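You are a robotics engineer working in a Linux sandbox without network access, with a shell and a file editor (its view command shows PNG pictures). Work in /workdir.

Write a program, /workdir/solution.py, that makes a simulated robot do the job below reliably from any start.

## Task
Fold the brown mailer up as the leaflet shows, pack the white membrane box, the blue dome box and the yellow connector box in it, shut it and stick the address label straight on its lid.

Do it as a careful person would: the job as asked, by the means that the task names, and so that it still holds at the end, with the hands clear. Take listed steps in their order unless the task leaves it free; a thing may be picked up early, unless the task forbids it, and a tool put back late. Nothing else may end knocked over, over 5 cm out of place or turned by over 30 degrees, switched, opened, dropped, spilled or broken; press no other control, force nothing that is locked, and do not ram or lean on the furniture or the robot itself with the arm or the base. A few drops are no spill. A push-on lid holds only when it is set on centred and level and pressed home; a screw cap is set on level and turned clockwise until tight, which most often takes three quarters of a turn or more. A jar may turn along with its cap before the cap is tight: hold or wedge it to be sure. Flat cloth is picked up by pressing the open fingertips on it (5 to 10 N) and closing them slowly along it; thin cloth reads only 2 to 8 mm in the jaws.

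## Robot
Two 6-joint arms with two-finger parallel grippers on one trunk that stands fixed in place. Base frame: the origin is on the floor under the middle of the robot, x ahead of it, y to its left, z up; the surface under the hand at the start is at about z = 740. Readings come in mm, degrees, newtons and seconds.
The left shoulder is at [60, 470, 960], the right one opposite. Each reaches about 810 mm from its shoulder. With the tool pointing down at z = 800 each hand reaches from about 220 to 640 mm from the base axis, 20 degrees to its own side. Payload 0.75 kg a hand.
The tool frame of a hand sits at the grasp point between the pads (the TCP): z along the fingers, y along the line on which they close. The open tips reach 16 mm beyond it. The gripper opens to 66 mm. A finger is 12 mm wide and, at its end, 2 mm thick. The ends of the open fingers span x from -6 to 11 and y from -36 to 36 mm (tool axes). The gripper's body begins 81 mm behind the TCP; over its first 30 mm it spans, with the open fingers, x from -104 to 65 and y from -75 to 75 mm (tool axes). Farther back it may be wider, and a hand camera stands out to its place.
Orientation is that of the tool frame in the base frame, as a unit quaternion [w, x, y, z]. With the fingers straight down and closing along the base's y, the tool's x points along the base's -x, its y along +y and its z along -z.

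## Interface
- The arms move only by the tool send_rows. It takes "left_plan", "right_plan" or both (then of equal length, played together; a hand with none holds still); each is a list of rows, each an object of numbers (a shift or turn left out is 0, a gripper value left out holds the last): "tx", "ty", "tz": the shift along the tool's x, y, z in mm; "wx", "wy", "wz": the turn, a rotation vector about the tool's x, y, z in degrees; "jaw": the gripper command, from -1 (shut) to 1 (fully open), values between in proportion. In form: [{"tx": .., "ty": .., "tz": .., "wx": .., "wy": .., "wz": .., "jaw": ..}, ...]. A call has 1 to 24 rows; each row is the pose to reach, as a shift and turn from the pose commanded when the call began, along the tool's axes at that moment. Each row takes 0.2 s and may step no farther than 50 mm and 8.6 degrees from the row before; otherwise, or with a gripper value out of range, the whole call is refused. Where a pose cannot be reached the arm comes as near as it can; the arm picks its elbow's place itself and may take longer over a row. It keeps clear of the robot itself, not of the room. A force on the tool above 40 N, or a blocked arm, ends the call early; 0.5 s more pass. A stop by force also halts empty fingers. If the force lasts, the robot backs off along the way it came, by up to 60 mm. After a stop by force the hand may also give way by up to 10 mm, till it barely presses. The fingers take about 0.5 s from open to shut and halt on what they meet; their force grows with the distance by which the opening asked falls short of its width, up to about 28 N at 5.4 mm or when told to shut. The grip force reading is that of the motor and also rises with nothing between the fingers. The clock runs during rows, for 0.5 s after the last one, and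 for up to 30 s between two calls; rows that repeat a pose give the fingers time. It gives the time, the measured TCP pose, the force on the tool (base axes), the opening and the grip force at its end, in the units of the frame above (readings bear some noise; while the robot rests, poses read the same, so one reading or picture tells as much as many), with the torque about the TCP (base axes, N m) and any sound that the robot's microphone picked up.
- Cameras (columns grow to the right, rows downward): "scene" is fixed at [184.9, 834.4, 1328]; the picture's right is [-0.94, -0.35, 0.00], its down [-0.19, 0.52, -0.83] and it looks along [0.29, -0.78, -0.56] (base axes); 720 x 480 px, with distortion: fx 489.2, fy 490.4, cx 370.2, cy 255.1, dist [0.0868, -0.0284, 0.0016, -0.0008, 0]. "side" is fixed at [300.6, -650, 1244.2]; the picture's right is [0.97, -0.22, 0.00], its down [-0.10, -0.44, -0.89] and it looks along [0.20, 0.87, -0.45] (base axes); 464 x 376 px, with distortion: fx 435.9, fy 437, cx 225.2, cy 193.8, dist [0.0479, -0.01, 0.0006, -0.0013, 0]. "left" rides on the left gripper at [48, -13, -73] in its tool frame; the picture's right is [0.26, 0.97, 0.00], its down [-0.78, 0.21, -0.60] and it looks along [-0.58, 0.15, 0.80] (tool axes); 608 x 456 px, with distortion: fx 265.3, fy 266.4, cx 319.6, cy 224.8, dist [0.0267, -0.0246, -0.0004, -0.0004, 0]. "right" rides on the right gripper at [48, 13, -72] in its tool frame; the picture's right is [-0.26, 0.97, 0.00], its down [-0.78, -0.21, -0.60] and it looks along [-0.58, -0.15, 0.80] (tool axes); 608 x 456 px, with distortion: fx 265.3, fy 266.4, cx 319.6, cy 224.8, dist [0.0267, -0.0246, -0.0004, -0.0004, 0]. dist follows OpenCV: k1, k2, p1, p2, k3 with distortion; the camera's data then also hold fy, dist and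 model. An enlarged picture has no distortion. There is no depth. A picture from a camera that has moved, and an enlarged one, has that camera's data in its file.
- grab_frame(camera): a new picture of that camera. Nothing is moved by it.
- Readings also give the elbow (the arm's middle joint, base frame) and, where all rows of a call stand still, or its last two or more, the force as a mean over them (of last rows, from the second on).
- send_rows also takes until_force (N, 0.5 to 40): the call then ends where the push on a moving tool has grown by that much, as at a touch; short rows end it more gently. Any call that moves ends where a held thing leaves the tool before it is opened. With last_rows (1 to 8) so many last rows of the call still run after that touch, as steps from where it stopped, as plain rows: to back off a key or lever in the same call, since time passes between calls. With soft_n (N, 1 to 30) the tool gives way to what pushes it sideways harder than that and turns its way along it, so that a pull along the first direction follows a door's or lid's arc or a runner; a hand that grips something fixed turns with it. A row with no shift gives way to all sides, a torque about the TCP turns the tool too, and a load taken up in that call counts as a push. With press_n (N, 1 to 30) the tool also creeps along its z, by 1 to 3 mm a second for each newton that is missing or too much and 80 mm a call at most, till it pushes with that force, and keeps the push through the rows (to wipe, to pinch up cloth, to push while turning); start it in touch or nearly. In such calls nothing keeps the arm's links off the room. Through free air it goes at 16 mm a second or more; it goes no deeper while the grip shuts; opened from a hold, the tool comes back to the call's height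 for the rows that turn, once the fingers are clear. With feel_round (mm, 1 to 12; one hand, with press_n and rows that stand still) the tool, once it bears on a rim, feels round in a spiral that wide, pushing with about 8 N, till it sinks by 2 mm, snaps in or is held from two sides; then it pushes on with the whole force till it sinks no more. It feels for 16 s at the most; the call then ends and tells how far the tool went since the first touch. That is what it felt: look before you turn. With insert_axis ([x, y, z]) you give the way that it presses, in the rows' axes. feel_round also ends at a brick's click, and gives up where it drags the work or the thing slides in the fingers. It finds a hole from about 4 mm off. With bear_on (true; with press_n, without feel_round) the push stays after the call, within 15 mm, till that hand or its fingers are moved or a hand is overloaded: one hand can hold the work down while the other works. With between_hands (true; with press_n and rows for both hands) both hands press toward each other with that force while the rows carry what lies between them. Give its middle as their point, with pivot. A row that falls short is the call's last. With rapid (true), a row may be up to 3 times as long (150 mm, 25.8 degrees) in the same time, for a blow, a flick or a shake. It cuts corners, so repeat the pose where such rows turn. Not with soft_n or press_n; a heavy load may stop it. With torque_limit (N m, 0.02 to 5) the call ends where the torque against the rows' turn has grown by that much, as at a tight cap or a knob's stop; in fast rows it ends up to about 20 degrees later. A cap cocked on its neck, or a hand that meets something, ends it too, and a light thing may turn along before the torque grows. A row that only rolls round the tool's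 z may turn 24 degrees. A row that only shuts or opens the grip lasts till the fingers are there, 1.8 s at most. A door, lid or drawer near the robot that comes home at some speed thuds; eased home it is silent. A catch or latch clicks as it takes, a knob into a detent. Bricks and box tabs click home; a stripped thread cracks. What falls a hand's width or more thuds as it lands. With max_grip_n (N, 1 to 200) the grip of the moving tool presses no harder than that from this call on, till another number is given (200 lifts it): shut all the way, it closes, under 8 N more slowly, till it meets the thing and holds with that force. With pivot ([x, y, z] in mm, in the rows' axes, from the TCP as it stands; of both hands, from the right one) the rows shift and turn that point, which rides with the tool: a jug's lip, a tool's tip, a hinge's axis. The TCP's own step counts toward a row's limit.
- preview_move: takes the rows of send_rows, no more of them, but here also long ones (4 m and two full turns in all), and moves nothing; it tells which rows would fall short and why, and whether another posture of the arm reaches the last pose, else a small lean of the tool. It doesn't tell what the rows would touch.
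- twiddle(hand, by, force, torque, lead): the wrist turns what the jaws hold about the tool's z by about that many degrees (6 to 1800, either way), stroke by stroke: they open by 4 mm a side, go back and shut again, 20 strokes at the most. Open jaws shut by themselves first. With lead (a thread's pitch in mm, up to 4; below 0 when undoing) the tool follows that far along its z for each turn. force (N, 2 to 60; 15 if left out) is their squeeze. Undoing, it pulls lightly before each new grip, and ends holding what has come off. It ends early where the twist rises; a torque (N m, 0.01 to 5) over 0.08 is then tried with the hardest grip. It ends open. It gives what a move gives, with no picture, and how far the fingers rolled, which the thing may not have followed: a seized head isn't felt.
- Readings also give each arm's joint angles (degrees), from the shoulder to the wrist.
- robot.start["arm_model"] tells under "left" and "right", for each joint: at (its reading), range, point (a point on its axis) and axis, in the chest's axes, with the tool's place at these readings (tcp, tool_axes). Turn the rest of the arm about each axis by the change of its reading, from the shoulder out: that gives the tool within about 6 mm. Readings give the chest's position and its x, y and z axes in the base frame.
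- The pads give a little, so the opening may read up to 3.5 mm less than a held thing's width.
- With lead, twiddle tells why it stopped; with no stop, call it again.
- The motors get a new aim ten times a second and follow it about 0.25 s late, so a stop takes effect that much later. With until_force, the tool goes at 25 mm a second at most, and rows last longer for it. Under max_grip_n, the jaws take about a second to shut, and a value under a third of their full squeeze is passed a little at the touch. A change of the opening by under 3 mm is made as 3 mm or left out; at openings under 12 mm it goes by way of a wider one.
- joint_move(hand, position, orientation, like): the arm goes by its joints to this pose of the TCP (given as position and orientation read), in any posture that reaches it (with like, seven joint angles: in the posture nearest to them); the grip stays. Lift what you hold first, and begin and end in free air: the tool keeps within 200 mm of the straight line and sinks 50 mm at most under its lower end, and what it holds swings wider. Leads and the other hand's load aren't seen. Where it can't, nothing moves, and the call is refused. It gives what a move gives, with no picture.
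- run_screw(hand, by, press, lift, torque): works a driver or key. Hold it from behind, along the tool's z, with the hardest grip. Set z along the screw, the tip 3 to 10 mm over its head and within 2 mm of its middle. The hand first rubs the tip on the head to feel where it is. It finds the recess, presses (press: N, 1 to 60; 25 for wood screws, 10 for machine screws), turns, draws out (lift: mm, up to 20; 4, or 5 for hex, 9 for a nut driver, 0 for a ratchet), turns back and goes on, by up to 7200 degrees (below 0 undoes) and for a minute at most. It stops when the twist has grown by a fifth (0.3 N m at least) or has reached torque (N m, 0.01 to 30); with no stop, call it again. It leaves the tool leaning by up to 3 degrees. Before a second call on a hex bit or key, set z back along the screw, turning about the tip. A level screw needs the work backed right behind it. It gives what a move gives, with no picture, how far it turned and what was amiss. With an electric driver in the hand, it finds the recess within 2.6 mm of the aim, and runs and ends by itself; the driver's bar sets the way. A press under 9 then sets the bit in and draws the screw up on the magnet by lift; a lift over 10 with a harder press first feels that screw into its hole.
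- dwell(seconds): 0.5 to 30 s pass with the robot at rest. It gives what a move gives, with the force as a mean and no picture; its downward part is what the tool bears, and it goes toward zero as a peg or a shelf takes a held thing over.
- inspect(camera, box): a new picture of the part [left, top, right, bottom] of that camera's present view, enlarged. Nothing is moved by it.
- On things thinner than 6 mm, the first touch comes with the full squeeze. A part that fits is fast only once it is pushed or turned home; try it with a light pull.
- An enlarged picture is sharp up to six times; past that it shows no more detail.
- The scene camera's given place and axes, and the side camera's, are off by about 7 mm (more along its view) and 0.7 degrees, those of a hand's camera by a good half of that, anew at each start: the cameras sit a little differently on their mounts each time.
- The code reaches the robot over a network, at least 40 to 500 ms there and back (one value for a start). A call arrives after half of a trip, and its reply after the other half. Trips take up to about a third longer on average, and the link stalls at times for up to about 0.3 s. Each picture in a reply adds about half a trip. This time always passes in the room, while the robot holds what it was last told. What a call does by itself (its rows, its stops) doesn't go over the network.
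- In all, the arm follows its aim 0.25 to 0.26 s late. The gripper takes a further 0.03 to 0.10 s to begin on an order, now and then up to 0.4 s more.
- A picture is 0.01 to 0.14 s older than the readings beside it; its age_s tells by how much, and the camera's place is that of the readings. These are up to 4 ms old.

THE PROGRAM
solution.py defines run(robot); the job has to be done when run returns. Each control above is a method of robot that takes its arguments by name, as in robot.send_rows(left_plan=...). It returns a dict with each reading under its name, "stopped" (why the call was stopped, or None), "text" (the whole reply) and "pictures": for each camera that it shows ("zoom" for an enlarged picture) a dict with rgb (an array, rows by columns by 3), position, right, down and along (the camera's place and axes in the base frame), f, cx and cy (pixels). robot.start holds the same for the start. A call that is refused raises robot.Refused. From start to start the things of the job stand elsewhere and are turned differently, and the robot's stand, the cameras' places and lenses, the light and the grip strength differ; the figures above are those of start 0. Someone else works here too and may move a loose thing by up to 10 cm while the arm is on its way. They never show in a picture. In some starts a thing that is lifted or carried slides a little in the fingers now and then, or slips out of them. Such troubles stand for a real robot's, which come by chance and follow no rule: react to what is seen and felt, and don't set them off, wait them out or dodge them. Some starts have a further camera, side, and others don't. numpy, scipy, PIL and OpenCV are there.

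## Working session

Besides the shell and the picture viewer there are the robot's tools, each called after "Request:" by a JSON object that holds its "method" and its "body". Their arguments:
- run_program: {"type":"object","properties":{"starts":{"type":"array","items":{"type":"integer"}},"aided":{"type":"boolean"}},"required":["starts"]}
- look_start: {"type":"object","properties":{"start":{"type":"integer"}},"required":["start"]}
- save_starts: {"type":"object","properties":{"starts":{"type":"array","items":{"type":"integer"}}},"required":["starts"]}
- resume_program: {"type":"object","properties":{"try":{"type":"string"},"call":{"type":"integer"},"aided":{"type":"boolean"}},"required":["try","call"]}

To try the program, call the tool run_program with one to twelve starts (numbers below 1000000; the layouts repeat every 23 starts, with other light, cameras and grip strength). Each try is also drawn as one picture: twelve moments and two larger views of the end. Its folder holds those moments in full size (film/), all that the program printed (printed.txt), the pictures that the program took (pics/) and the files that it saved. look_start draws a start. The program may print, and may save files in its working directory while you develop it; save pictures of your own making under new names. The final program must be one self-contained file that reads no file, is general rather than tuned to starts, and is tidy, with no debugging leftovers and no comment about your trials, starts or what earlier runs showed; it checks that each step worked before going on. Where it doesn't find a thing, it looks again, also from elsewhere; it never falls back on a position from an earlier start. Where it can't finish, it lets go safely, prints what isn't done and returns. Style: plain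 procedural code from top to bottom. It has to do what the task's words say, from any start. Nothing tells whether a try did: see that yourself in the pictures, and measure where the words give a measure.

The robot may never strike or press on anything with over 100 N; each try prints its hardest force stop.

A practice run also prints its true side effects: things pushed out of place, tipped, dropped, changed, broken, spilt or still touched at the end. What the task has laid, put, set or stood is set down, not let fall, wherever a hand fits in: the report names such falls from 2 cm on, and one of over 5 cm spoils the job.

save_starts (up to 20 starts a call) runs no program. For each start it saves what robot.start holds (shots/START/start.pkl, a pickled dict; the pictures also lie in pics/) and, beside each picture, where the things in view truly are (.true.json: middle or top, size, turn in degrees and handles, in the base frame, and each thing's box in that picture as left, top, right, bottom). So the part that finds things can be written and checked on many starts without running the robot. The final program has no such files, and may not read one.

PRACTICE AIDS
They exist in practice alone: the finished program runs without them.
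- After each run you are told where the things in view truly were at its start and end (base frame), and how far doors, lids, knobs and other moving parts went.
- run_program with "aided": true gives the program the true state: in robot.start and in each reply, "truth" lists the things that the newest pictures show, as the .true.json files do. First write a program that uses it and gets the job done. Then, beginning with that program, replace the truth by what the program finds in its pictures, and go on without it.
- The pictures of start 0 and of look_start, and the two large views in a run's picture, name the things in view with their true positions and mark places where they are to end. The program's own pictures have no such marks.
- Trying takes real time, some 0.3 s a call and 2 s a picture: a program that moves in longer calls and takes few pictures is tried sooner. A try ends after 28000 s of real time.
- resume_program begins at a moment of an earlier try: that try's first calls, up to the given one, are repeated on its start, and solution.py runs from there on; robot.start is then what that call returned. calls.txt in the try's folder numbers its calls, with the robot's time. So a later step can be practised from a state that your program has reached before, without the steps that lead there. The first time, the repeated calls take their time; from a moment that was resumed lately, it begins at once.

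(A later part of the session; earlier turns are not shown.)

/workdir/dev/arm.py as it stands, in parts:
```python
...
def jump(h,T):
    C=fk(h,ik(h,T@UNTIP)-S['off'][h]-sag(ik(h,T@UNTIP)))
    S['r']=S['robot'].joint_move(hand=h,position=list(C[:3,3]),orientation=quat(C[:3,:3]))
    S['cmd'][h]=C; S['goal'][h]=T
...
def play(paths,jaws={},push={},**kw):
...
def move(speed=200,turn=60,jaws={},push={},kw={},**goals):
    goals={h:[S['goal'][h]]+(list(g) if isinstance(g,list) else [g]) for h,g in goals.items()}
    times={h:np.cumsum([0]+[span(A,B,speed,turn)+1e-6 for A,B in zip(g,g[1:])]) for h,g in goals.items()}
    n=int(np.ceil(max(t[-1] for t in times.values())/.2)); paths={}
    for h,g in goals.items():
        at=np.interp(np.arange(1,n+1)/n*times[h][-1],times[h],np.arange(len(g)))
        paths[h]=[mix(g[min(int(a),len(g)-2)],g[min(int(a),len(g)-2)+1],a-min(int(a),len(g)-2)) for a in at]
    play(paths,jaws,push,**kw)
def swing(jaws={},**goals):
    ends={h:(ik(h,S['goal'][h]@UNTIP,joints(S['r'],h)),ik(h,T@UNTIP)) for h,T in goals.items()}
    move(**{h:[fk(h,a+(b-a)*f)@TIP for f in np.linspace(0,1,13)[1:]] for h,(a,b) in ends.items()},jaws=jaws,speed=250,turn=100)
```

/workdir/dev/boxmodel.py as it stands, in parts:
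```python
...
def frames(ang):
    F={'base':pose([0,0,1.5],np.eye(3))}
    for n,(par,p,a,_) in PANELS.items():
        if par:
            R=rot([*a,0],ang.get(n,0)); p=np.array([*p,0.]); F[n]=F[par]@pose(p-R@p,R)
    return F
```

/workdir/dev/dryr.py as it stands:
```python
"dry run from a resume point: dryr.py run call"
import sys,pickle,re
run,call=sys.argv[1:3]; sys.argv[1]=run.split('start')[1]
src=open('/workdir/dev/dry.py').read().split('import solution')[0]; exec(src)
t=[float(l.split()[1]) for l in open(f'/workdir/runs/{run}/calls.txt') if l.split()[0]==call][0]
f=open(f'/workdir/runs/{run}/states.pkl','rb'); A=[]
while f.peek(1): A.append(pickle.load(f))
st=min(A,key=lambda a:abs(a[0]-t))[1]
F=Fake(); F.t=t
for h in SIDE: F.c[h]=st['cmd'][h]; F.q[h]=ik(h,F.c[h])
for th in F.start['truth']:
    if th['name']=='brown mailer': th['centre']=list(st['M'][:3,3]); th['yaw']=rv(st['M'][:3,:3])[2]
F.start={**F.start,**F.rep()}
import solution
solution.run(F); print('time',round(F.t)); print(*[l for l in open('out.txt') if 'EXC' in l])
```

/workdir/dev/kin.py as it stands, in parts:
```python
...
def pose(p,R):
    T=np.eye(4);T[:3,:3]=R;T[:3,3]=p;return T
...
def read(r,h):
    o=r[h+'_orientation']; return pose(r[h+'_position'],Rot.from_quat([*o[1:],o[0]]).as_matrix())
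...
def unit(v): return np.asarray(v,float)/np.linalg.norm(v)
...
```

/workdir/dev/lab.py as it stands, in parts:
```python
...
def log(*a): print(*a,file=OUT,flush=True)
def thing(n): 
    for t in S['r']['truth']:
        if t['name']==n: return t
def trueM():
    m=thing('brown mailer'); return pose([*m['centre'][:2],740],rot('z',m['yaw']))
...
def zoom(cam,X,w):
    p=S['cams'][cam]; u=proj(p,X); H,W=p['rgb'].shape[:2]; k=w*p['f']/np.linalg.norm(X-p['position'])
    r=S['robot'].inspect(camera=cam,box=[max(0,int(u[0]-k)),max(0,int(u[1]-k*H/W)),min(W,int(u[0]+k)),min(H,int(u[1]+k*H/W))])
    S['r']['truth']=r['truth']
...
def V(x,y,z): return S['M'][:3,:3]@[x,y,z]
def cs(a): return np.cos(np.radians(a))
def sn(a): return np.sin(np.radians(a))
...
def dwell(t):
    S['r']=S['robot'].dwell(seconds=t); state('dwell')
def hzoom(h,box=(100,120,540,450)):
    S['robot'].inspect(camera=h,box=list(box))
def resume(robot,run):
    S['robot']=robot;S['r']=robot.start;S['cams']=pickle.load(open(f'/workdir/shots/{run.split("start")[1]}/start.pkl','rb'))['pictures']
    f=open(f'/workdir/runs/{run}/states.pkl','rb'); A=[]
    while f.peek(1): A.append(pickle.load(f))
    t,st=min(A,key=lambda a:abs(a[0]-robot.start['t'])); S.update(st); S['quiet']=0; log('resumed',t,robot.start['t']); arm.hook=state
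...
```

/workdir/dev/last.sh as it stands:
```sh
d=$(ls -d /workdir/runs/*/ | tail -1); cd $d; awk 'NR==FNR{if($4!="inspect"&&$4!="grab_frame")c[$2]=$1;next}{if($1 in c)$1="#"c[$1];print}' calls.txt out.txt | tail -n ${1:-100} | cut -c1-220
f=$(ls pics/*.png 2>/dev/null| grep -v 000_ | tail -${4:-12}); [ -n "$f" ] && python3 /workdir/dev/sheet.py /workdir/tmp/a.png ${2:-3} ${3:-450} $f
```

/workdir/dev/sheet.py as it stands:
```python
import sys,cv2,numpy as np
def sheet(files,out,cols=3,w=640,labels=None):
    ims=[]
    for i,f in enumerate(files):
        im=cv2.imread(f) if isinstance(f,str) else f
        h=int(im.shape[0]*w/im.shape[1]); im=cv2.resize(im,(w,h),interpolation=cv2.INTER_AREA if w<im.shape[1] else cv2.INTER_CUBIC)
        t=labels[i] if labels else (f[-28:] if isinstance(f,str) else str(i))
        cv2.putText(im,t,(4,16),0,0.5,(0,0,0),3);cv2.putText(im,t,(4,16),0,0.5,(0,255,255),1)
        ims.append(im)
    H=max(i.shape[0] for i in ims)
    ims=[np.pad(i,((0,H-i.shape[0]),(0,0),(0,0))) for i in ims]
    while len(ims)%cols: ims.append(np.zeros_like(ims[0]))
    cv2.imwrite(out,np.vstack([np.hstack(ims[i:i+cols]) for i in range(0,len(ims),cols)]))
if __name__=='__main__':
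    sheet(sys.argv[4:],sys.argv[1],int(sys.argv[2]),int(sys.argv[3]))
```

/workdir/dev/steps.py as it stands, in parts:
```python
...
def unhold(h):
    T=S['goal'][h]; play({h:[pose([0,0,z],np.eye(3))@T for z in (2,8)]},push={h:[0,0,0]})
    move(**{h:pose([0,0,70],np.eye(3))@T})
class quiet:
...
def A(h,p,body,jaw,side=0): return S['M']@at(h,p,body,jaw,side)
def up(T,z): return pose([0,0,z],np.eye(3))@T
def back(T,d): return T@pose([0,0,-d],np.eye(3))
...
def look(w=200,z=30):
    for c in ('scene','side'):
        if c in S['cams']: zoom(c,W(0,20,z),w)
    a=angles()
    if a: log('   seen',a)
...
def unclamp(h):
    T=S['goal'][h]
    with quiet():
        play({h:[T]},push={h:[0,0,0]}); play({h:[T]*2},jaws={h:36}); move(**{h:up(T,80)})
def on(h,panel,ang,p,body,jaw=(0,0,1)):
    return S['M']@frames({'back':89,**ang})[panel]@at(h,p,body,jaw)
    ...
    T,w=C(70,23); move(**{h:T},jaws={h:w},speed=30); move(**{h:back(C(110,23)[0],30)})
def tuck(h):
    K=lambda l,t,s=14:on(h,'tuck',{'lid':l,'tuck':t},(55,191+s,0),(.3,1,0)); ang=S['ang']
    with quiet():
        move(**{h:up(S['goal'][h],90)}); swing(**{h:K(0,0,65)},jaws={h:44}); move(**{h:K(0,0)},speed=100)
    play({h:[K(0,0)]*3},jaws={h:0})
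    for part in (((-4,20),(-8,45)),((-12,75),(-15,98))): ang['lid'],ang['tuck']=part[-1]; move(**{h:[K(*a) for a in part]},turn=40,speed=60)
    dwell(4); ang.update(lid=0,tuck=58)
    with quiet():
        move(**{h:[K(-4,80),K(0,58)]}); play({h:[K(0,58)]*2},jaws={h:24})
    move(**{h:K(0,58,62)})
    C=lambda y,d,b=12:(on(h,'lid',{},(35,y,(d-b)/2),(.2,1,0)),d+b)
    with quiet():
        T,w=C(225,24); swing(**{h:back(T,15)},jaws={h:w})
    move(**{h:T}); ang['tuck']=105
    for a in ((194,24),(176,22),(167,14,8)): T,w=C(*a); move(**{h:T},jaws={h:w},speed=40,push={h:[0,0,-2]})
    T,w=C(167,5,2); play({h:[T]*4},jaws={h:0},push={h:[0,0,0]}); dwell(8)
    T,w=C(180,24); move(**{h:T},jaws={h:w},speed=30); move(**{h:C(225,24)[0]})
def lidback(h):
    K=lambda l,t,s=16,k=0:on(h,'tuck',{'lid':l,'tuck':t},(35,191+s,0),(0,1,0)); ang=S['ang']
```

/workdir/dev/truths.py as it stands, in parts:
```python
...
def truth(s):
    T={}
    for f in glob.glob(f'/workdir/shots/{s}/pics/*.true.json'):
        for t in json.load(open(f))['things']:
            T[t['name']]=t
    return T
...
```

```bash
cd /workdir
python3 - <<'E'
s=open('dev/steps.py').read()
s=s[:s.index('def tuck(h')]
s+='''def tuck(h):
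    K=lambda l,t,s=14:on(h,'tuck',{'lid':l,'tuck':t},(40,191+s,0),(.2,1,0)); ang=S['ang']
    with quiet():
        move(**{h:[up(S['goal'][h],90),K(0,0,65)]},jaws={h:44}); move(**{h:K(0,0)},speed=100)
        play({h:[K(0,0)]*3},jaws={h:0})
    for part in (((-14,25),(-30,50)),((-48,80),(-66,110))): ang['lid'],ang['tuck']=part[-1]; move(**{h:[K(*a) for a in part]},turn=40,speed=60,push={h:V(0,1.5,-2)})
    dwell(4); ang.update(lid=-35,tuck=60)
    with quiet():
        move(**{h:[K(-50,85),K(-36,60)]},push={h:[0,0,0]}); play({h:[K(-36,60)]*2},jaws={h:30})
    move(**{h:K(-36,60,70)})
def shut(h,g):
    def C(y,d,b=18,l=-35,n=0): return on(h,'lid',{'lid':l},(35,y,d),(.2,1,n))@pose([0,-SIDE[h]*(d+b)/2,0],np.eye(3)),d+b
    ang=S['ang']
    with quiet():
        T,w=C(228,8,28,n=.55); move(**{h:[back(T,25),T]},jaws={h:w})
    ang['tuck']=105
    for a,n in (((211,20),.45),((194,25),.3),((176,22),.1),((167,14,10),0)): T,w=C(*a,n=n); move(**{h:T},jaws={h:w},speed=40,push={h:V(0,-1,-2)})
    T,w=C(167,5,2); play({h:[T]*4},jaws={h:0},push={h:[0,0,0]}); unclamp(g)
    move(**{g:A(g,(190,-40,150),(0,-.35,1),(1,0,0))})
    for ls in ((-20,-5),(10,25),(40,58)): ang['lid']=ls[-1]; move(**{h:[C(167,5,2,l)[0] for l in ls]},speed=50,turn=35,push={h:[0,0,-3]})
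    dwell(4); ang['lid']=34
    move(**{h:[C(167,5,2,l)[0] for l in (46,34)]},push={h:[0,0,0]})
    T,w=C(180,24,l=34); move(**{h:T},jaws={h:w},speed=30); move(**{h:C(220,24,l=34)[0]})
'''
open('dev/steps.py','w').write(s)
E
cat > solution.py <<'E'
import sys
sys.path.insert(0,'/workdir/dev')
from steps import *
@safe
def run(robot):
    resume(robot,'065_start12'); S['M']=trueM(); ang=S['ang']; h,g=HANDS
    M=pose([355,105,740],rot('z',-90)); D=M@np.linalg.inv(S['M']); S['M']=M
    move(left=D@up(S['goal'][h],30),right=D@S['goal'][g],speed=60,push={g:[0,0,-4]}); play({g:[S['goal'][g]]*2},push={g:[0,0,-12]})
    if 'left_grip_force' in S['r']: S['M']=trueM()
    tuck(h); look(150); shut(h,g); look(150)
    if 'left_grip_force' in S['r']: S['M']=trueM()
    K=lambda l:A(h,(frames({'back':89,'lid':l})['lid']@[5,176,-3,1])[:3],(.2,.25-.25*min(l,80)/80,1),(0,-1,0))
    with quiet(): move(left=[up(S['goal'][h],40),up(K(10),30),K(15)],jaws={h:0})
    for ls in ((30,45),(55,),(62,),(68,),(75,),(82,),(88,),(92,)): ang['lid']=ls[-1]; move(left=[K(l) for l in ls],speed=50)
    play({h:[K(92)]*3},push={h:[0,0,-15]}); dwell(3)
    unhold(h); dwell(3); look(150)
E
python3 dev/dryr.py 065_start12 306
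```

```text
line | [10] | left joint-[ 30.0  60.0  38.0  29.0 107.0 -54.0] 21
line | [10] | left joint-[ 30.0  60.0  38.0  29.0 107.0 -54.0] 20
time 495
```

Request:
{"method": "resume_program", "body": {"try": "065_start12", "call": 306, "aided": true}}

```text
start 12: the program ran to its end; ended at 498 s after 48 calls; force stops 0; side effects: none; picture: runs/067_start12/film.png
truly, at the start (base frame, mm): brown mailer middle [395.0, 18.0, 741.0], turned -88.0 degrees; white membrane box middle [310.0, 208.0, 748.0], turned -102.0 degrees; brown mailer inside top [399.0, 18.0, 743.0], turned -88.0 degrees; blue dome box middle [494.0, 276.0, 748.0], turned -14.0 degrees; yellow connector box middle [623.0, 177.0, 748.0], turned -95.0 degrees; address label middle [299.0, -358.0, 815.0], turned -80.0 degrees; brown mailer right front ear middle [328.0, -95.0, 741.0], turned to -0.0 degrees (shut 90.0, open 0.0); brown mailer right outer wall middle [400.0, -100.0, 741.0], turned to -0.0 degrees (shut 90.0, open 0.0); brown mailer right wall top middle [401.0, -128.0, 741.0], turned to 0.0 degrees (shut 90.0, open 0.0); brown mailer right inner wall middle [402.0, -155.0, 741.0], turned to 0.0 degrees (shut 90.0, open 0.0); brown mailer front wall middle [322.0, 15.0, 741.0], turned to 0.0 degrees (shut 90.0, open 0.0); brown mailer right back ear middle [471.0, -90.0, 741.0], turned to 0.0 degrees (shut 90.0, open 0.0); brown mailer back wall middle [468.0, 21.0, 741.0], turned to -0.0 degrees (shut 90.0, open 0.0); brown mailer left inner wall middle [388.0, 191.0, 741.0], turned to 0.0 degrees (shut 90.0, open 0.0); brown mailer left wall top middle [389.0, 164.0, 741.0], turned to 0.0 degrees (shut 90.0, open 0.0); brown mailer right lid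 wing middle [544.0, -76.0, 741.0], turned to 0.0 degrees (shut 90.0, open 0.0)
truly, at the end (base frame, mm): brown mailer middle [291.0, 102.0, 741.0], turned -84.0 degrees; white membrane box middle [329.0, 422.0, 748.0], turned -180.0 degrees; brown mailer inside top [295.0, 103.0, 743.0], turned -84.0 degrees; blue dome box middle [515.0, 199.0, 748.0], turned -10.0 degrees; yellow connector box middle [623.0, 177.0, 748.0], turned -95.0 degrees; address label middle [299.0, -358.0, 815.0], turned -80.0 degrees; brown mailer lid middle [314.0, 105.0, 831.0], turned to 30.1 degrees (shut 90.0, open 0.0); brown mailer tuck flap middle [276.0, 100.0, 856.0], turned to 103.5 degrees (shut 90.0, open 0.0); brown mailer left lid wing middle [290.0, 184.0, 822.0], turned to 90.7 degrees (shut 90.0, open 0.0); brown mailer right lid wing middle [308.0, 22.0, 822.0], turned to 90.9 degrees (shut 90.0, open 0.0); brown mailer back wall middle [339.0, 108.0, 766.0], turned to 91.1 degrees (shut 90.0, open 0.0); brown mailer left wall top middle [281.0, 192.0, 791.0], turned to 84.4 degrees (shut 90.0, open 0.0); brown mailer right wall top middle [301.0, 13.0, 791.0], turned to 82.6 degrees (shut 90.0, open 0.0); brown mailer left inner wall middle [282.0, 188.0, 767.0], turned to 94.7 degrees (shut 90.0, open 0.0); brown mailer right inner wall middle [301.0, 16.0, 768.0], turned to 96.5 degrees (shut 90.0, open 0.0); brown mailer front wall middle [243.0, 97.0, 766.0], turned to 89.4 degrees (shut 90.0, open 0.0)
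truly, parts that move: brown mailer right front ear turns from 90 (shut) to 0 (open) degrees: -0 at the start, -0 to 89.8 on the way, 89.4 at the end; brown mailer right outer wall turns from 90 (shut) to 0 (open) degrees: -0 at the start, -0 to 90.4 on the way, 89.5 at the end; brown mailer right wall top turns from 90 (shut) to 0 (open) degrees: 0 at the start, 0 to 83.7 on the way, 82.6 at the end; brown mailer right inner wall turns from 90 (shut) to 0 (open) degrees: 0 at the start, 0 to 97 on the way, 96.5 at the end; brown mailer front wall turns from 90 (shut) to 0 (open) degrees: 0 at the start, 0 to 89.4 on the way, 89.4 at the end; brown mailer right back ear turns from 90 (shut) to 0 (open) degrees: 0 at the start, 0 to 89.8 on the way, 89.4 at the end; brown mailer back wall turns from 90 (shut) to 0 (open) degrees: -0 at the start, -0 to 91.6 on the way, 91.1 at the end; brown mailer left inner wall turns from 90 (shut) to 0 (open) degrees: 0 at the start, 0 to 94.7 on the way, 94.7 at the end
```

```bash
cd /workdir; bash dev/last.sh 60 3 400 6
```

```text
resumed 435.2 435.2
#307 8 l-133,42,160 e-1,1,-0 w35/0 F-3 r92,-23,35 e3,3,-1 w9/20 F6 359,101,741,-89,0
#308 8 r91,-23,35 e3,3,-1 w9/20 F16 359,102,741,-90,0
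#312 10 l-38,91,147 e2,-1,4 w3/20 F5 360,102,741,-90,0 bw=85 l=-21 tf=38
#313 10 l-38,126,97 e2,1,1 w2/20 F5 bw=87 l=-63 tf=108
#314 10 dwell l-39,126,96 e1,1,-0 w2/20 F3 l=-65 tf=109
#317 10 l-40,66,185 e0,1,1 w30/0 F-2 358,103,742,-89,0 bw=89 l=-36 tf=61
#321 10 l-36,133,143 e2,-4,-3 w39/0 F-1
#322 10 l-36,125,131 e1,-1,2 w42/0 F2 358,103,741,-89,0 l=-32 tf=78
#323 10 l-35,113,114 e1,1,7 w39/0 F6 l=-34 tf=117
#324 10 l-35,101,106 e0,2,5 w24/0 F4 l=-42 tf=140
#325 10 l-35,93,110 e0,2,4 w6/3 F3 l=-39 tf=172
#329 10 r189,-38,149 e-1,2,-1 w36/0 F-0 357,105,742,-90,0 bw=90 rwt=83
#330 10 l-37,58,123 e-2,3,4 w7/6 F5 351,107,741,-91,0 l=-16
#331 10 l-36,18,117 e-1,1,5 w6/6 F7 351,106,749,-91,9 l=27
#332 10 l-35,-13,80 e-0,-2,-5 w5/20 F4 364,106,741,-88,0 l=60
#333 10 dwell l-36,-13,80 e-1,-2,-5 w5/20 F3
#334 10 l-36,10,108 e-1,2,1 w5/20 F-1 370,107,743,-90,2 l=33
#335 10 l-36,-15,106 e-1,1,-1 w42/0 F-2 374,105,741,-91,0 l=30 tf=104
#336 10 l-36,-38,139 e-1,-1,-1 w42/0 F-1
#340 14 l-7,-3,108 e-2,0,-1 w0/16 F-0 360,106,741,-88,0 l=32
#341 14 l-7,-12,99 e-2,1,-0 w0/16 F0 345,107,741,-86,0
#342 14 l-5,-18,91 e-0,-0,-0 w0/16 F-1 334,106,741,-85,0
#343 14 l-6,-21,85 e-1,0,1 w0/16 F-1 328,106,741,-84,0 l=33
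#344 14 l-6,-23,76 e-1,2,1 w0/16 F1 319,105,742,-84,0
#345 14 l-5,-27,64 e-0,1,-1 w0/16 F2 308,103,741,-83,0
#346 14 l-5,-28,57 e-0,1,-0 w0/16 F2 302,103,741,-83,0 l=31
#347 14 l-5,-29,51 e0,-0,-1 w0/16 F3 296,102,741,-84,0
#348 15 l-10,-33,44 e-5,-4,-8 w0/16 F6 291,102,741,-84,0
#349 15 dwell l-10,-33,44 e-5,-4,-8 w0/16 F8
#350 16 l-4,-29,60 e1,0,-0 w0/16 F-3
#351 16 l-5,-28,123 e-0,1,1 w0/16 F-2
#352 16 dwell l-5,-28,125 e0,2,3 w0/16 F-2
```

```bash
cd /workdir
cat >> dev/steps.py <<'E'
def down_lid(h):
    def K(l,t,w): return A(h,(frames({'back':90,'lid':l})['lid']@[22,172,-1.5,1])[:3],(.1,-sn(t),cs(t)),(0,-1,0),-w/2)
    with quiet(): move(**{h:[up(S['goal'][h],30),up(K(30,0,26),40)]},jaws={h:26})
    for l,t in ((30,0),(42,6),(55,12),(63,15),(70,15),(78,6),(85,0),(91,0)): S['ang']['lid']=l; move(**{h:K(l,t,26)},speed=50,push={h:[0,0,-2*(l>30)]})
    play({h:[K(91,0,26)]*3},push={h:[0,0,-15]}); dwell(3)
    unhold(h)
E
cat > solution.py <<'E'
import sys
sys.path.insert(0,'/workdir/dev')
from steps import *
@safe
def run(robot):
    resume(robot,'067_start12'); S['M']=trueM(); ang=S['ang']; h,g=HANDS
    down_lid(h); dwell(3); look(150); dwell(10); look(150)
    zoom('scene',np.array([299.,-358,815]),80); zoom('side',np.array([299.,-358,815]),80)
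E
python3 dev/dryr.py 067_start12 336
```

```text
time 507
```

Request:
{"method": "resume_program", "body": {"try": "067_start12", "call": 336, "aided": true}}

```text
start 12: the program ran to its end; ended at 509 s after 21 calls; force stops 0; side effects: none; picture: runs/068_start12/film.png
truly, at the start (base frame, mm): brown mailer middle [395.0, 18.0, 741.0], turned -88.0 degrees; white membrane box middle [310.0, 208.0, 748.0], turned -102.0 degrees; brown mailer inside top [399.0, 18.0, 743.0], turned -88.0 degrees; blue dome box middle [494.0, 276.0, 748.0], turned -14.0 degrees; yellow connector box middle [623.0, 177.0, 748.0], turned -95.0 degrees; address label middle [299.0, -358.0, 815.0], turned -80.0 degrees; brown mailer right front ear middle [328.0, -95.0, 741.0], turned to -0.0 degrees (shut 90.0, open 0.0); brown mailer right outer wall middle [400.0, -100.0, 741.0], turned to -0.0 degrees (shut 90.0, open 0.0); brown mailer right wall top middle [401.0, -128.0, 741.0], turned to 0.0 degrees (shut 90.0, open 0.0); brown mailer right inner wall middle [402.0, -155.0, 741.0], turned to 0.0 degrees (shut 90.0, open 0.0); brown mailer front wall middle [322.0, 15.0, 741.0], turned to 0.0 degrees (shut 90.0, open 0.0); brown mailer right back ear middle [471.0, -90.0, 741.0], turned to 0.0 degrees (shut 90.0, open 0.0); brown mailer back wall middle [468.0, 21.0, 741.0], turned to -0.0 degrees (shut 90.0, open 0.0); brown mailer left inner wall middle [388.0, 191.0, 741.0], turned to 0.0 degrees (shut 90.0, open 0.0); brown mailer left wall top middle [389.0, 164.0, 741.0], turned to 0.0 degrees (shut 90.0, open 0.0); brown mailer right lid wing middle [544.0, -76.0, 741.0], turned to 0.0 degrees (shut 90.0, open 0.0)
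truly, at the end (base frame, mm): brown mailer middle [368.0, 107.0, 741.0], turned -89.0 degrees; white membrane box middle [329.0, 422.0, 748.0], turned -180.0 degrees; brown mailer inside top [372.0, 107.0, 743.0], turned -89.0 degrees; blue dome box middle [515.0, 199.0, 748.0], turned -10.0 degrees; yellow connector box middle [623.0, 177.0, 748.0], turned -95.0 degrees; address label middle [299.0, -358.0, 815.0], turned -80.0 degrees; brown mailer tuck flap middle [331.0, 106.0, 824.0], turned to 103.5 degrees (shut 90.0, open 0.0); brown mailer lid middle [377.0, 107.0, 817.0], turned to 53.9 degrees (shut 90.0, open 0.0); brown mailer left lid wing middle [365.0, 189.0, 803.0], turned to 90.8 degrees (shut 90.0, open 0.0); brown mailer front wall middle [319.0, 106.0, 766.0], turned to 89.4 degrees (shut 90.0, open 0.0); brown mailer left wall top middle [367.0, 197.0, 791.0], turned to 84.4 degrees (shut 90.0, open 0.0); brown mailer right lid wing middle [367.0, 25.0, 803.0], turned to 91.0 degrees (shut 90.0, open 0.0); brown mailer left inner wall middle [367.0, 193.0, 767.0], turned to 94.7 degrees (shut 90.0, open 0.0); brown mailer back wall middle [416.0, 107.0, 766.0], turned to 91.3 degrees (shut 90.0, open 0.0); brown mailer left outer wall middle [367.0, 200.0, 766.0], turned to 89.4 degrees (shut 90.0, open 0.0); brown mailer right wall top middle [369.0, 17.0, 791.0], turned to 82.6 degrees (shut 90.0, open 0.0)
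truly, parts that move: brown mailer right front ear turns from 90 (shut) to 0 (open) degrees: -0 at the start, -0 to 89.8 on the way, 89.4 at the end; brown mailer right outer wall turns from 90 (shut) to 0 (open) degrees: -0 at the start, -0 to 90.4 on the way, 89.5 at the end; brown mailer right wall top turns from 90 (shut) to 0 (open) degrees: 0 at the start, 0 to 83.7 on the way, 82.6 at the end; brown mailer right inner wall turns from 90 (shut) to 0 (open) degrees: 0 at the start, 0 to 97 on the way, 96.4 at the end; brown mailer front wall turns from 90 (shut) to 0 (open) degrees: 0 at the start, 0 to 89.4 on the way, 89.4 at the end; brown mailer right back ear turns from 90 (shut) to 0 (open) degrees: 0 at the start, 0 to 0 on the way, 0 at the end; brown mailer back wall turns from 90 (shut) to 0 (open) degrees: -0 at the start, -0 to 91.6 on the way, 91.3 at the end; brown mailer left inner wall turns from 90 (shut) to 0 (open) degrees: 0 at the start, 0 to 94.7 on the way, 94.7 at the end
```

```bash
cd /workdir; bash dev/last.sh 60 2 520 4
```

```text
resumed 478.7 478.7
#338 7 l-21,-1,116 e1,-0,0 w26/0 F3 379,105,741,-92,0
#339 7 l-23,-12,104 e-1,1,-2 w26/1 F-1 378,106,742,-92,0 l=42 tf=108
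#340 7 l-23,-37,88 e-1,0,-1 w26/1 F1 374,106,741,-91,0 l=53
#341 7 l-23,-42,80 e-2,0,1 w26/0 F0 374,106,742,-91,0 l=60 tf=106
#342 7 l-23,-46,70 e-2,0,-0 w26/1 F4 374,107,741,-91,0 l=68 tf=104
#343 7 l-23,-38,66 e-1,-1,0 w26/0 F3 372,106,741,-91,0 l=76
#344 7 l-22,-39,57 e-0,-0,-1 w26/0 F2 l=84
#345 7 l-21,-39,50 e1,0,-0 w26/0 F7 373,105,741,-90,0 l=90
#346 7 l-22,-41,50 e0,-2,-1 w26/0 F20 373,105,743,-90,2 l=91
#347 7 dwell l-22,-42,50 e0,-2,-1 w26/0 F23 373,105,744,-90,3
#348 7 l-23,-39,59 e-1,-0,1 w26/0 F-0 371,107,741,-90,0 l=83
#349 7 l-22,-38,121 e0,1,0 w26/0 F-2 368,107,741,-89,0 l=54
#350 7 dwell l-22,-38,122 e0,1,1 w26/0 F-2
#353 7 dwell l-21,-37,125 e1,2,4 w26/0 F-1
```

View /workdir/tmp/a.png

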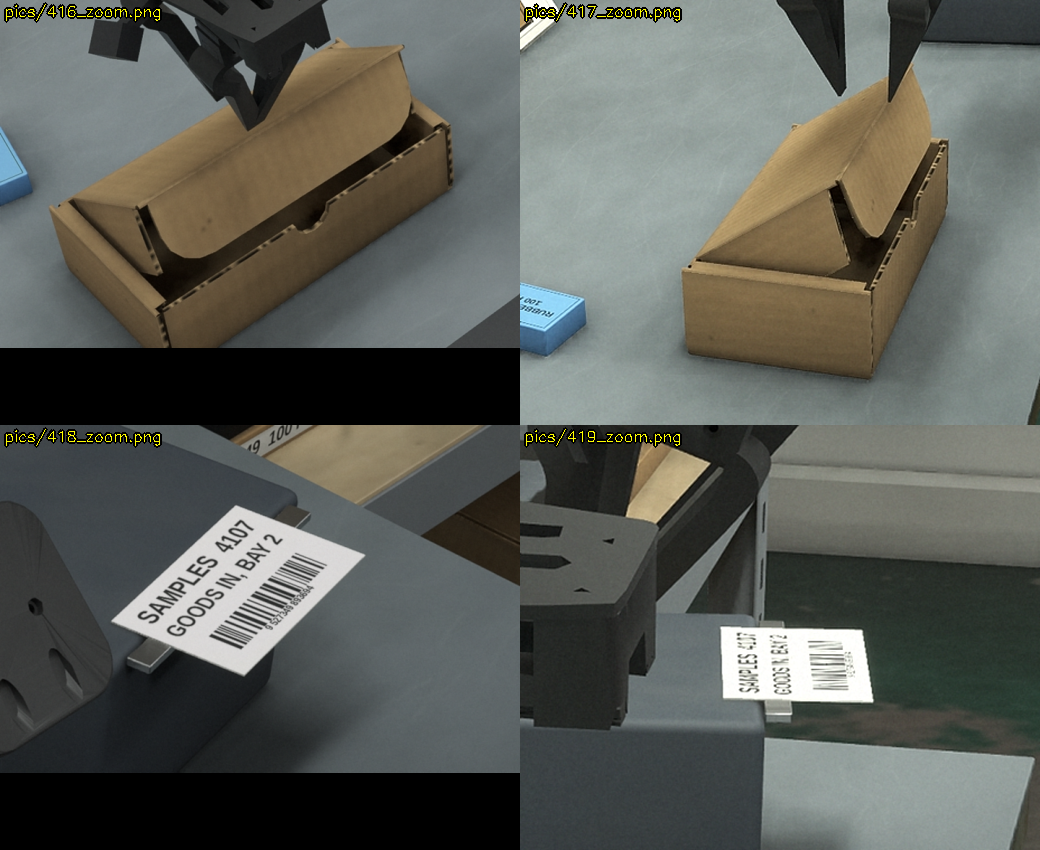

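```bash
cd /workdir
cat >> dev/steps.py <<'E'
def ridge(h,l,t,s1=28,s2=23,x=30,k=.15):
    F=frames({'back':90,'lid':l,'tuck':t}); a=(F['lid']@[x,191-s1,-1.5,1])[:3]; b=(F['tuck']@[x,191+s2,-1.5,1])[:3]; d=unit(b-a)
    return A(h,(a+b)/2,(k,d[2],-d[1]),d),np.linalg.norm(b-a)
E
cat > solution.py <<'E'
import sys
sys.path.insert(0,'/workdir/dev')
from steps import *
@safe
def run(robot):
    resume(robot,'067_start12'); ang=S['ang']; h,g=HANDS
    for l in (-20,0): T,w=ridge(h,l,140); ang['lid']=l; move(left=T,jaws={h:w},speed=40,push={h:[0,0,-4]})
    unclamp(g); move(**{g:A(g,(190,-40,150),(0,-.35,1),(1,0,0))})
    for ls in ((15,30),(45,58),(66,),(74,)): ang['lid']=ls[-1]; move(left=[ridge(h,l,140)[0] for l in ls],speed=40,turn=35,push={h:[0,0,-2]})
    look(120)
    def K(l,t,w): return A(h,(frames({'back':90,'lid':l})['lid']@[30,163,-1.5,1])[:3],(.1,-sn(t),cs(t)),(0,-1,0),-w/2)
    for l,t,w in ((75,20,30),(77,8,36),(82,0,36),(87,0,36),(91,0,36)): ang['lid']=l; move(left=K(l,t,w),jaws={h:w},speed=30,turn=30)
    play({h:[K(91,0,36)]*3},push={h:[0,0,-15]}); dwell(3)
    unhold(h); dwell(3); look(120); dwell(10)
E
python3 dev/dryr.py 067_start12 324
```

```text
line | [7] | left joint-[ 30.0  75.0  13.0  42.0 129.0 -40.0] -10
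line | [7] | left joint-[ 32.0  60.0  37.0  32.0 113.0 -50.0] 19
time 497
```

```bash
cd /workdir; python3 - <<'E'
s=open('dev/steps.py').read()
s=s.replace("def ridge(h,l,t,s1=28,s2=23,x=30,k=.15):\n","def ridge(h,l,t,s2=23,x=33,k=.2):\n    s1=np.interp(l,[-30,40],[14,27])\n")
open('dev/steps.py','w').write(s)
E
python3 dev/dryr.py 067_start12 324
```

```text
time 497
```

Request:
{"method": "resume_program", "body": {"try": "067_start12", "call": 324, "aided": true}}

```text
start 12: the program ran to its end; ended at 501 s after 26 calls; force stops 0; side effects: none; picture: runs/069_start12/film.png
truly, at the start (base frame, mm): brown mailer middle [395.0, 18.0, 741.0], turned -88.0 degrees; white membrane box middle [310.0, 208.0, 748.0], turned -102.0 degrees; brown mailer inside top [399.0, 18.0, 743.0], turned -88.0 degrees; blue dome box middle [494.0, 276.0, 748.0], turned -14.0 degrees; yellow connector box middle [623.0, 177.0, 748.0], turned -95.0 degrees; address label middle [299.0, -358.0, 815.0], turned -80.0 degrees; brown mailer right front ear middle [328.0, -95.0, 741.0], turned to -0.0 degrees (shut 90.0, open 0.0); brown mailer right outer wall middle [400.0, -100.0, 741.0], turned to -0.0 degrees (shut 90.0, open 0.0); brown mailer right wall top middle [401.0, -128.0, 741.0], turned to 0.0 degrees (shut 90.0, open 0.0); brown mailer right inner wall middle [402.0, -155.0, 741.0], turned to 0.0 degrees (shut 90.0, open 0.0); brown mailer front wall middle [322.0, 15.0, 741.0], turned to 0.0 degrees (shut 90.0, open 0.0); brown mailer right back ear middle [471.0, -90.0, 741.0], turned to 0.0 degrees (shut 90.0, open 0.0); brown mailer back wall middle [468.0, 21.0, 741.0], turned to -0.0 degrees (shut 90.0, open 0.0); brown mailer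 left inner wall middle [388.0, 191.0, 741.0], turned to 0.0 degrees (shut 90.0, open 0.0); brown mailer left wall top middle [389.0, 164.0, 741.0], turned to 0.0 degrees (shut 90.0, open 0.0); brown mailer right lid wing middle [544.0, -76.0, 741.0], turned to 0.0 degrees (shut 90.0, open 0.0)
truly, at the end (base frame, mm): brown mailer middle [357.0, 102.0, 741.0], turned -88.0 degrees; white membrane box middle [329.0, 422.0, 748.0], turned -180.0 degrees; brown mailer inside top [361.0, 102.0, 743.0], turned -88.0 degrees; blue dome box middle [515.0, 199.0, 748.0], turned -10.0 degrees; yellow connector box middle [623.0, 177.0, 748.0], turned -95.0 degrees; address label middle [299.0, -358.0, 815.0], turned -80.0 degrees; brown mailer lid middle [358.0, 102.0, 788.0], turned to 91.3 degrees (shut 90.0, open 0.0); brown mailer left wall top middle [354.0, 192.0, 791.0], turned to 84.4 degrees (shut 90.0, open 0.0); brown mailer front wall middle [308.0, 101.0, 766.0], turned to 89.2 degrees (shut 90.0, open 0.0); brown mailer tuck flap middle [311.0, 100.0, 765.0], turned to 88.2 degrees (shut 90.0, open 0.0); brown mailer left lid wing middle [355.0, 184.0, 771.0], turned to 90.8 degrees (shut 90.0, open 0.0); brown mailer left inner wall middle [355.0, 188.0, 767.0], turned to 94.7 degrees (shut 90.0, open 0.0); brown mailer left outer wall middle [354.0, 196.0, 766.0], turned to 89.4 degrees (shut 90.0, open 0.0); brown mailer back wall middle [405.0, 103.0, 766.0], turned to 91.3 degrees (shut 90.0, open 0.0); brown mailer right wall top middle [360.0, 12.0, 791.0], turned to 83.3 degrees (shut 90.0, open 0.0); brown mailer right lid wing middle [360.0, 20.0, 771.0], turned to 91.0 degrees (shut 90.0, open 0.0)
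truly, parts that move: brown mailer right front ear turns from 90 (shut) to 0 (open) degrees: -0 at the start, -0 to 89.9 on the way, 89.4 at the end; brown mailer right outer wall turns from 90 (shut) to 0 (open) degrees: -0 at the start, -0 to 90.4 on the way, 89.4 at the end; brown mailer right wall top turns from 90 (shut) to 0 (open) degrees: 0 at the start, 0 to 84.3 on the way, 83.3 at the end; brown mailer right inner wall turns from 90 (shut) to 0 (open) degrees: 0 at the start, 0 to 97 on the way, 95.8 at the end; brown mailer front wall turns from 90 (shut) to 0 (open) degrees: 0 at the start, 0 to 89.4 on the way, 89.2 at the end; brown mailer right back ear turns from 90 (shut) to 0 (open) degrees: 0 at the start, 0 to 0 on the way, 0 at the end; brown mailer back wall turns from 90 (shut) to 0 (open) degrees: -0 at the start, -0 to 91.6 on the way, 91.3 at the end; brown mailer left inner wall turns from 90 (shut) to 0 (open) degrees: 0 at the start, 0 to 94.7 on the way, 94.7 at the end
```

```bash
cd /workdir; bash dev/last.sh 60 2 520 4
```

```text
resumed 460.6 460.6
#325 7 l-35,76,115 e-1,-1,-8 w19/4 F-2 359,103,742,-90,0 bw=90 l=-24 tf=150
#326 7 l-36,43,124 e-3,2,-2 w18/2 F-0 359,103,742,-89,0 l=-6 tf=144 stopped: stopped in row 4 (left hand): the held thing left the tool; the commanded pose is now the stopped in row 4 (left hand): the held thing left the
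#327 7 l-36,43,123 e-3,2,-3 w18/2 F4 r87,-28,34 e2,2,-2 w9/20 F8 359,104,741,-89,0
#331 8 r188,-41,149 e-2,-1,-1 w36/0 F-0 357,103,741,-90,0
#332 9 l-35,8,110 e-2,2,0 w19/4 F4 l=23 tf=146
#333 9 l-34,-26,74 e-1,-2,-4 w19/5 F8 358,102,741,-89,0 l=59 tf=148
#334 9 l-33,-29,64 e-0,-1,-4 w20/6 F4 l=67
#335 9 l-34,-31,53 e-1,-1,-4 w20/7 F5 l=75 tf=146
#338 12 l-28,-43,57 e1,0,-2 w30/5 F4 358,99,741,-89,0 tf=121
#339 12 l-29,-33,62 e1,0,-2 w35/2 F4 358,100,741,-88,0 tf=100
#340 12 l-30,-35,59 e0,-1,-2 w37/0 F3 l=82 tf=96
#341 12 l-30,-35,52 e0,-1,-3 w37/1 F4 l=89 tf=90
#342 12 l-30,-36,49 e-0,-1,-2 w37/0 F10 358,101,741,-88,0 l=91 tf=88
#343 13 l-30,-36,49 e-0,-1,-1 w37/0 F10
#344 13 dwell l-30,-36,49 e-0,-1,-2 w37/0 F10
#345 14 l-30,-35,57 e-0,-0,-2 w37/0 F-3 357,102,741,-88,0
#346 14 l-31,-35,118 e-1,0,-3 w37/0 F-2
#347 14 dwell l-30,-35,120 e-0,0,-1 w37/0 F-3
#350 14 dwell l-29,-33,123 e1,2,2 w37/0 F-2
```

```bash
cd /workdir; cat dev/truths.py; cd dev; python3 - <<'E'
import truths,pickle,numpy as np
np.set_printoptions(suppress=True,precision=0)
for s in range(23):
    T=truths.truth(s); st=pickle.load(open(f'/workdir/shots/{s}/start.pkl','rb'))
    f=lambda n:('%4d,%4d,%4d'%(*T[n]['centre'][:2],T[n]['yaw']) if n in T else '      -       ')
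    print('%2d'%s,*[f(n) for n in ('address label','brown mailer','white membrane box','blue dome box','yellow connector box')],'side' in st['pictures'],sep=' | ')
print([j['range'] for j in st['arm_model']['right']['joints']] if 'joints' in st['arm_model']['right'] else st['arm_model']['right'])
print(T['address label'])
E
```

```text
import json,glob,pickle
def truth(s):
    T={}
    for f in glob.glob(f'/workdir/shots/{s}/pics/*.true.json'):
        for t in json.load(open(f))['things']:
            T[t['name']]=t
    return T
if __name__=='__main__':
  for s in range(40):
    T=truth(s)
    d=pickle.load(open(f'/workdir/shots/{s}/start.pkl','rb'))
    print(s,' | '.join(f"{n[:6]} {[int(x) for x in T[n]['centre']]} {[int(x) for x in T[n]['size']]} {T[n]['yaw']:.0f}" if n in T else n+' --' for n in ['brown mailer','white membrane box','blue dome box','yellow connector box','address label']))
  for s in range(40):
    d=pickle.load(open(f'/workdir/shots/{s}/start.pkl','rb'))
    print(s,d['left_position'],d['right_position'],d['chest position'],d['pictures']['scene']['position'],d['pictures']['scene']['f'],d['pictures']['scene']['rgb'].shape,d['pictures'].get('side',{}).get('position'),d['pictures']['left']['f'])
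  A={}
  for s in range(40):
    for n,t in truth(s).items(): A.setdefault(n,[]).append(s)
  for n in A: print(n,len(A[n]))
  for n,t in truth(0).items(): print(t)
 0 |  510,-199, -97 |  393, 148, -76 |  458, 446, -32 |  581, 359,  99 |  654, 327, 177 | True
 1 |  534,-313, -93 |  379, -66, -96 |  553, 195, 167 |  330, 232,  34 |  567, 102, -62 | True
 2 |  448,-313, -84 |  341,-102, -82 |  430, 299,  58 |  376, 180,-138 |  440,  86,  51 | True
 3 |  513,-253,-101 |  324,  47, -99 |  503, 283, 157 |  519, 430,-121 |  434, 376,-102 | True
 4 |  296,-261, -85 |  382,  11, -66 |  633, 263,  50 |  294, 272, -74 |  500, 274,  67 | True
 5 |  427,-260, -81 |  359,  18, -29 |  436, 323,-113 |  332, 265,-175 |  590, 255, -39 | True
 6 |  396,-384, -73 |  505, -50, 130 |  349, 314,  61 |  346, 199,  46 |  452, 206,  11 | True
 7 |  298,-356,-114 |  404, -86, -70 |  642, 214,  91 |  410, 156, 128 |  365, 283, 138 | True
 8 |  423,-205, -67 |  360, 105,-113 |  523, 272,  93 |  382, 392,  98 |  231, 252,-128 | True
 9 |  377,-387,-103 |  452, -23,  65 |  603, 128, 100 |  431, 232,-153 |  329, 284, 141 | True
10 |  361,-313,-105 |  407, -28,-122 |  457, 358,-105 |  618,  72, -87 |  386, 196,  92 | True
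11 |  586,-211,-129 |  421,  10, -59 |  360, 336, -84 |  440, 219, 169 |  545, 272,  69 | True
12 |  299,-358, -80 |  395,  18, -88 |  310, 208,-102 |  494, 276, -14 |  623, 177, -95 | True
13 |  389,-201,-102 |  330, 114, -83 |  567, 364,-159 |  367, 352,   9 |  479, 491, 135 | True
14 |  390,-335,-106 |  382,  21, -98 |  571, 288,  22 |  337, 240, 162 |  430, 267,  77 | True
15 |  297,-247,-121 |  420,  46, -19 |  610, 255, -54 |  304, 238,-105 |  470, 370, 154 | True
16 |  404,-292,-110 |  459,  50, 101 |  535, 269, 148 |  443, 331,  90 |  342, 227, -81 | True
17 |  431,-264,-127 |  436, 117,  69 |  462, 342,-164 |  291, 375, -80 |  291,-107, -51 | True
18 |  392,-356, -75 |  399, -23,-111 |  474, 304,  34 |  606, 303, -61 |  591, 102,-124 | True
19 |  434,-215, -87 |  349, -29, -79 |  643, 263, -21 |  531, 245, -61 |  395, 218, 145 | True
20 |  359,-267, -77 |  457,   0,  56 |  482, 308,-120 |  343, 379,-104 |  640, 222,-173 | True
21 |  307,-271,-107 |  410, -32,  33 |  438, 266,  80 |  361, 384, -18 |  604, 254, 141 | True
22 |  585,-258, -83 |  410,  43,-104 |  599, 172, -39 |  551, 281,   0 |  419, 321,-159 | True
{'at': [55.87, 35.66, 0.0, 45.85, -0.02, 99.49, 55.64], 'range': [[-175.0, 175.0], [-104.0, 70.0], [0.0, 0.0], [2.0, 178.0], [-175.0, 175.0], [-105.0, 126.0], [-175.0, 175.0]], 'point': [[60.0, -470.0, -48.1], [60.0, -470.0, 0.0], [60.0, -470.0, 0.0], [185.3, -285.2, 209.0], [296.3, -121.4, 238.5], [351.8, -39.6, 253.3], [350.8, -41.1, 148.6]], 'axis': [[0.0, 0.0, 1.0], [-0.8278, 0.5611, 0.0], [0.0, 0.0, 0.0], [-0.8278, 0.5611, 0.0], [0.5549, 0.8187, 0.1475], [-0.8277, 0.5611, -0.0004], [-0.0096, -0.0148, -0.9998]], 'slides': [False, False, False, False, False, False, False], 'tcp': [349.9, -42.5, 53.6], 'tool_axes': [[-1.0, -0.0032, 0.0088], [-0.0033,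 0.9999, -0.0148], [-0.0088, -0.0148, -0.9999]]}
{'name': 'address label', 'centre': [585.0, -258.0, 815.0], 'size': [76.0, 44.0, 0.0], 'yaw': -83.0, 'tilt': 0, 'foot_top_z': [815.0, 816.0]}
```

```bash
cd /workdir; cat >> dev/steps.py <<'E'
def lab():
    t=thing('address label')
    if t: log('   label',np.round((np.linalg.inv(S['M'])@[*t['centre'],1])[:3],1),t['centre'],t['yaw'],t['tilt'],t['size'],t['foot_top_z'])
def nip(L,e=22,az=-22,d=0): return L@at('right',V0(27,-12,0)+d*sph(az,90),sph(az,90-e),(0,0,1))
def V0(*a): return np.array(a,float)
E
cat > solution.py <<'E'
import sys
sys.path.insert(0,'/workdir/dev')
from steps import *
@safe
def run(robot):
    resume(robot,'069_start12'); S['M']=trueM(); ang=S['ang']; ang['tuck']=90
    L=pose([299,-358,815.3],rot('z',-80))
    jump('right',up(S['goal']['right'],40))
    swing(left=A('left',(90,0,150),(.3,0,1),(-1,0,0)),right=up(nip(L,50,d=25),110),jaws={'right':24,'left':0})
    move(right=[up(nip(L,d=35),30),nip(L,d=35)]); hzoom('right',(0,0,608,456))
    move(right=nip(L),speed=40); zoom('scene',L[:3,3],70)
    play({'right':[nip(L)]*4},jaws={'right':0}); zoom('scene',L[:3,3],70); lab()
    move(right=nip(L@pose([-3,-4,15],np.eye(3))),speed=20); zoom('scene',L[:3,3],70); lab()
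    move(right=nip(L@pose([-10,-15,55],np.eye(3))),speed=30); zoom('scene',L[:3,3]+[0,0,30],70); lab(); hzoom('right',(0,0,608,456))
E
python3 dev/dryr.py 069_start12 350
```

```text
time 514
```

Request:
{"method": "resume_program", "body": {"try": "069_start12", "call": 350, "aided": true}}

```text
start 12: the program ran to its end; ended at 514 s after 13 calls; force stops 0; side effects: pk label is still touched; picture: runs/070_start12/film.png
truly, at the start (base frame, mm): brown mailer middle [395.0, 18.0, 741.0], turned -88.0 degrees; white membrane box middle [310.0, 208.0, 748.0], turned -102.0 degrees; brown mailer inside top [399.0, 18.0, 743.0], turned -88.0 degrees; blue dome box middle [494.0, 276.0, 748.0], turned -14.0 degrees; yellow connector box middle [623.0, 177.0, 748.0], turned -95.0 degrees; address label middle [299.0, -358.0, 815.0], turned -80.0 degrees; brown mailer right front ear middle [328.0, -95.0, 741.0], turned to -0.0 degrees (shut 90.0, open 0.0); brown mailer right outer wall middle [400.0, -100.0, 741.0], turned to -0.0 degrees (shut 90.0, open 0.0); brown mailer right wall top middle [401.0, -128.0, 741.0], turned to 0.0 degrees (shut 90.0, open 0.0); brown mailer right inner wall middle [402.0, -155.0, 741.0], turned to 0.0 degrees (shut 90.0, open 0.0); brown mailer front wall middle [322.0, 15.0, 741.0], turned to 0.0 degrees (shut 90.0, open 0.0); brown mailer right back ear middle [471.0, -90.0, 741.0], turned to 0.0 degrees (shut 90.0, open 0.0); brown mailer back wall middle [468.0, 21.0, 741.0], turned to -0.0 degrees (shut 90.0, open 0.0); brown mailer left inner wall middle [388.0, 191.0, 741.0], turned to 0.0 degrees (shut 90.0, open 0.0); brown mailer left wall top middle [389.0, 164.0, 741.0], turned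 to 0.0 degrees (shut 90.0, open 0.0); brown mailer right lid wing middle [544.0, -76.0, 741.0], turned to 0.0 degrees (shut 90.0, open 0.0)
truly, at the end (base frame, mm): brown mailer middle [357.0, 102.0, 741.0], turned -88.0 degrees; white membrane box middle [329.0, 422.0, 748.0], turned -180.0 degrees; brown mailer inside top [361.0, 102.0, 743.0], turned -88.0 degrees; blue dome box middle [515.0, 199.0, 748.0], turned -10.0 degrees; yellow connector box middle [623.0, 177.0, 748.0], turned -95.0 degrees; address label middle [282.0, -355.0, 855.0], turned -79.0 degrees; brown mailer left wall top middle [354.0, 192.0, 791.0], turned to 84.4 degrees (shut 90.0, open 0.0); brown mailer left lid wing middle [355.0, 184.0, 771.0], turned to 90.8 degrees (shut 90.0, open 0.0); brown mailer left inner wall middle [355.0, 188.0, 767.0], turned to 94.7 degrees (shut 90.0, open 0.0); brown mailer left outer wall middle [354.0, 196.0, 766.0], turned to 89.4 degrees (shut 90.0, open 0.0); brown mailer left back ear middle [382.0, 193.0, 764.0], turned to 89.4 degrees (shut 90.0, open 0.0); label feeder middle [359.0, -348.0, 777.0], turned -80.0 degrees; brown mailer lid middle [358.0, 102.0, 788.0], turned to 91.3 degrees (shut 90.0, open 0.0); brown mailer back wall middle [405.0, 103.0, 766.0], turned to 91.3 degrees (shut 90.0, open 0.0); brown mailer tuck flap middle [311.0, 100.0, 765.0], turned to 88.2 degrees (shut 90.0, open 0.0); brown mailer front wall middle [308.0, 101.0, 766.0], turned to 89.2 degrees (shut 90.0, open 0.0)
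truly, parts that move: brown mailer right front ear turns from 90 (shut) to 0 (open) degrees: -0 at the start, -0 to -0 on the way, -0 at the end; brown mailer right outer wall turns from 90 (shut) to 0 (open) degrees: -0 at the start, -0 to 90.4 on the way, 89.4 at the end; brown mailer right wall top turns from 90 (shut) to 0 (open) degrees: 0 at the start, 0 to 84.3 on the way, 83.3 at the end; brown mailer right inner wall turns from 90 (shut) to 0 (open) degrees: 0 at the start, 0 to 96.8 on the way, 95.8 at the end; brown mailer front wall turns from 90 (shut) to 0 (open) degrees: 0 at the start, 0 to 89.4 on the way, 89.2 at the end; brown mailer right back ear turns from 90 (shut) to 0 (open) degrees: 0 at the start, 0 to 0 on the way, 0 at the end; brown mailer back wall turns from 90 (shut) to 0 (open) degrees: -0 at the start, -0 to 91.6 on the way, 91.3 at the end; brown mailer left inner wall turns from 90 (shut) to 0 (open) degrees: 0 at the start, 0 to 94.7 on the way, 94.7 at the end
```

```bash
cd /workdir; bash dev/last.sh 60 3 420 6
```

```text
resumed 501.0 501.0
#352 9 l-90,-0,147 e-0,-0,-3 w0/16 F-0 r519,-91,179 e0,-0,2 w24/0 F-1
#353 10 r525,-90,63 e0,1,-1 w24/0 F2
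#355 11 r491,-84,65 e1,-0,0 w24/0 F-3
#357 12 r486,-83,74 e-1,-1,0 w3/20 F9
   label [457.7 -74.0  77.0] [299.0, -358.0, 817.0] -80.0 0 [76.0, 44.0, 0.0] [815.0, 819.0]
#359 13 r483,-88,90 e-1,-1,-1 w0/20 F-3
   label [456.6 -78.0  85.0] [295.0, -357.0, 825.0] -81.0 12 [76.0, 44.0, 0.0] [815.0, 835.0]
#361 14 r478,-100,130 e-0,-1,-1 w0/20 F-3
   label [454.1 -90.9 115.0] [282.0, -355.0, 855.0] -79.0 28 [76.0, 44.0, 0.0] [835.0, 874.0]
```

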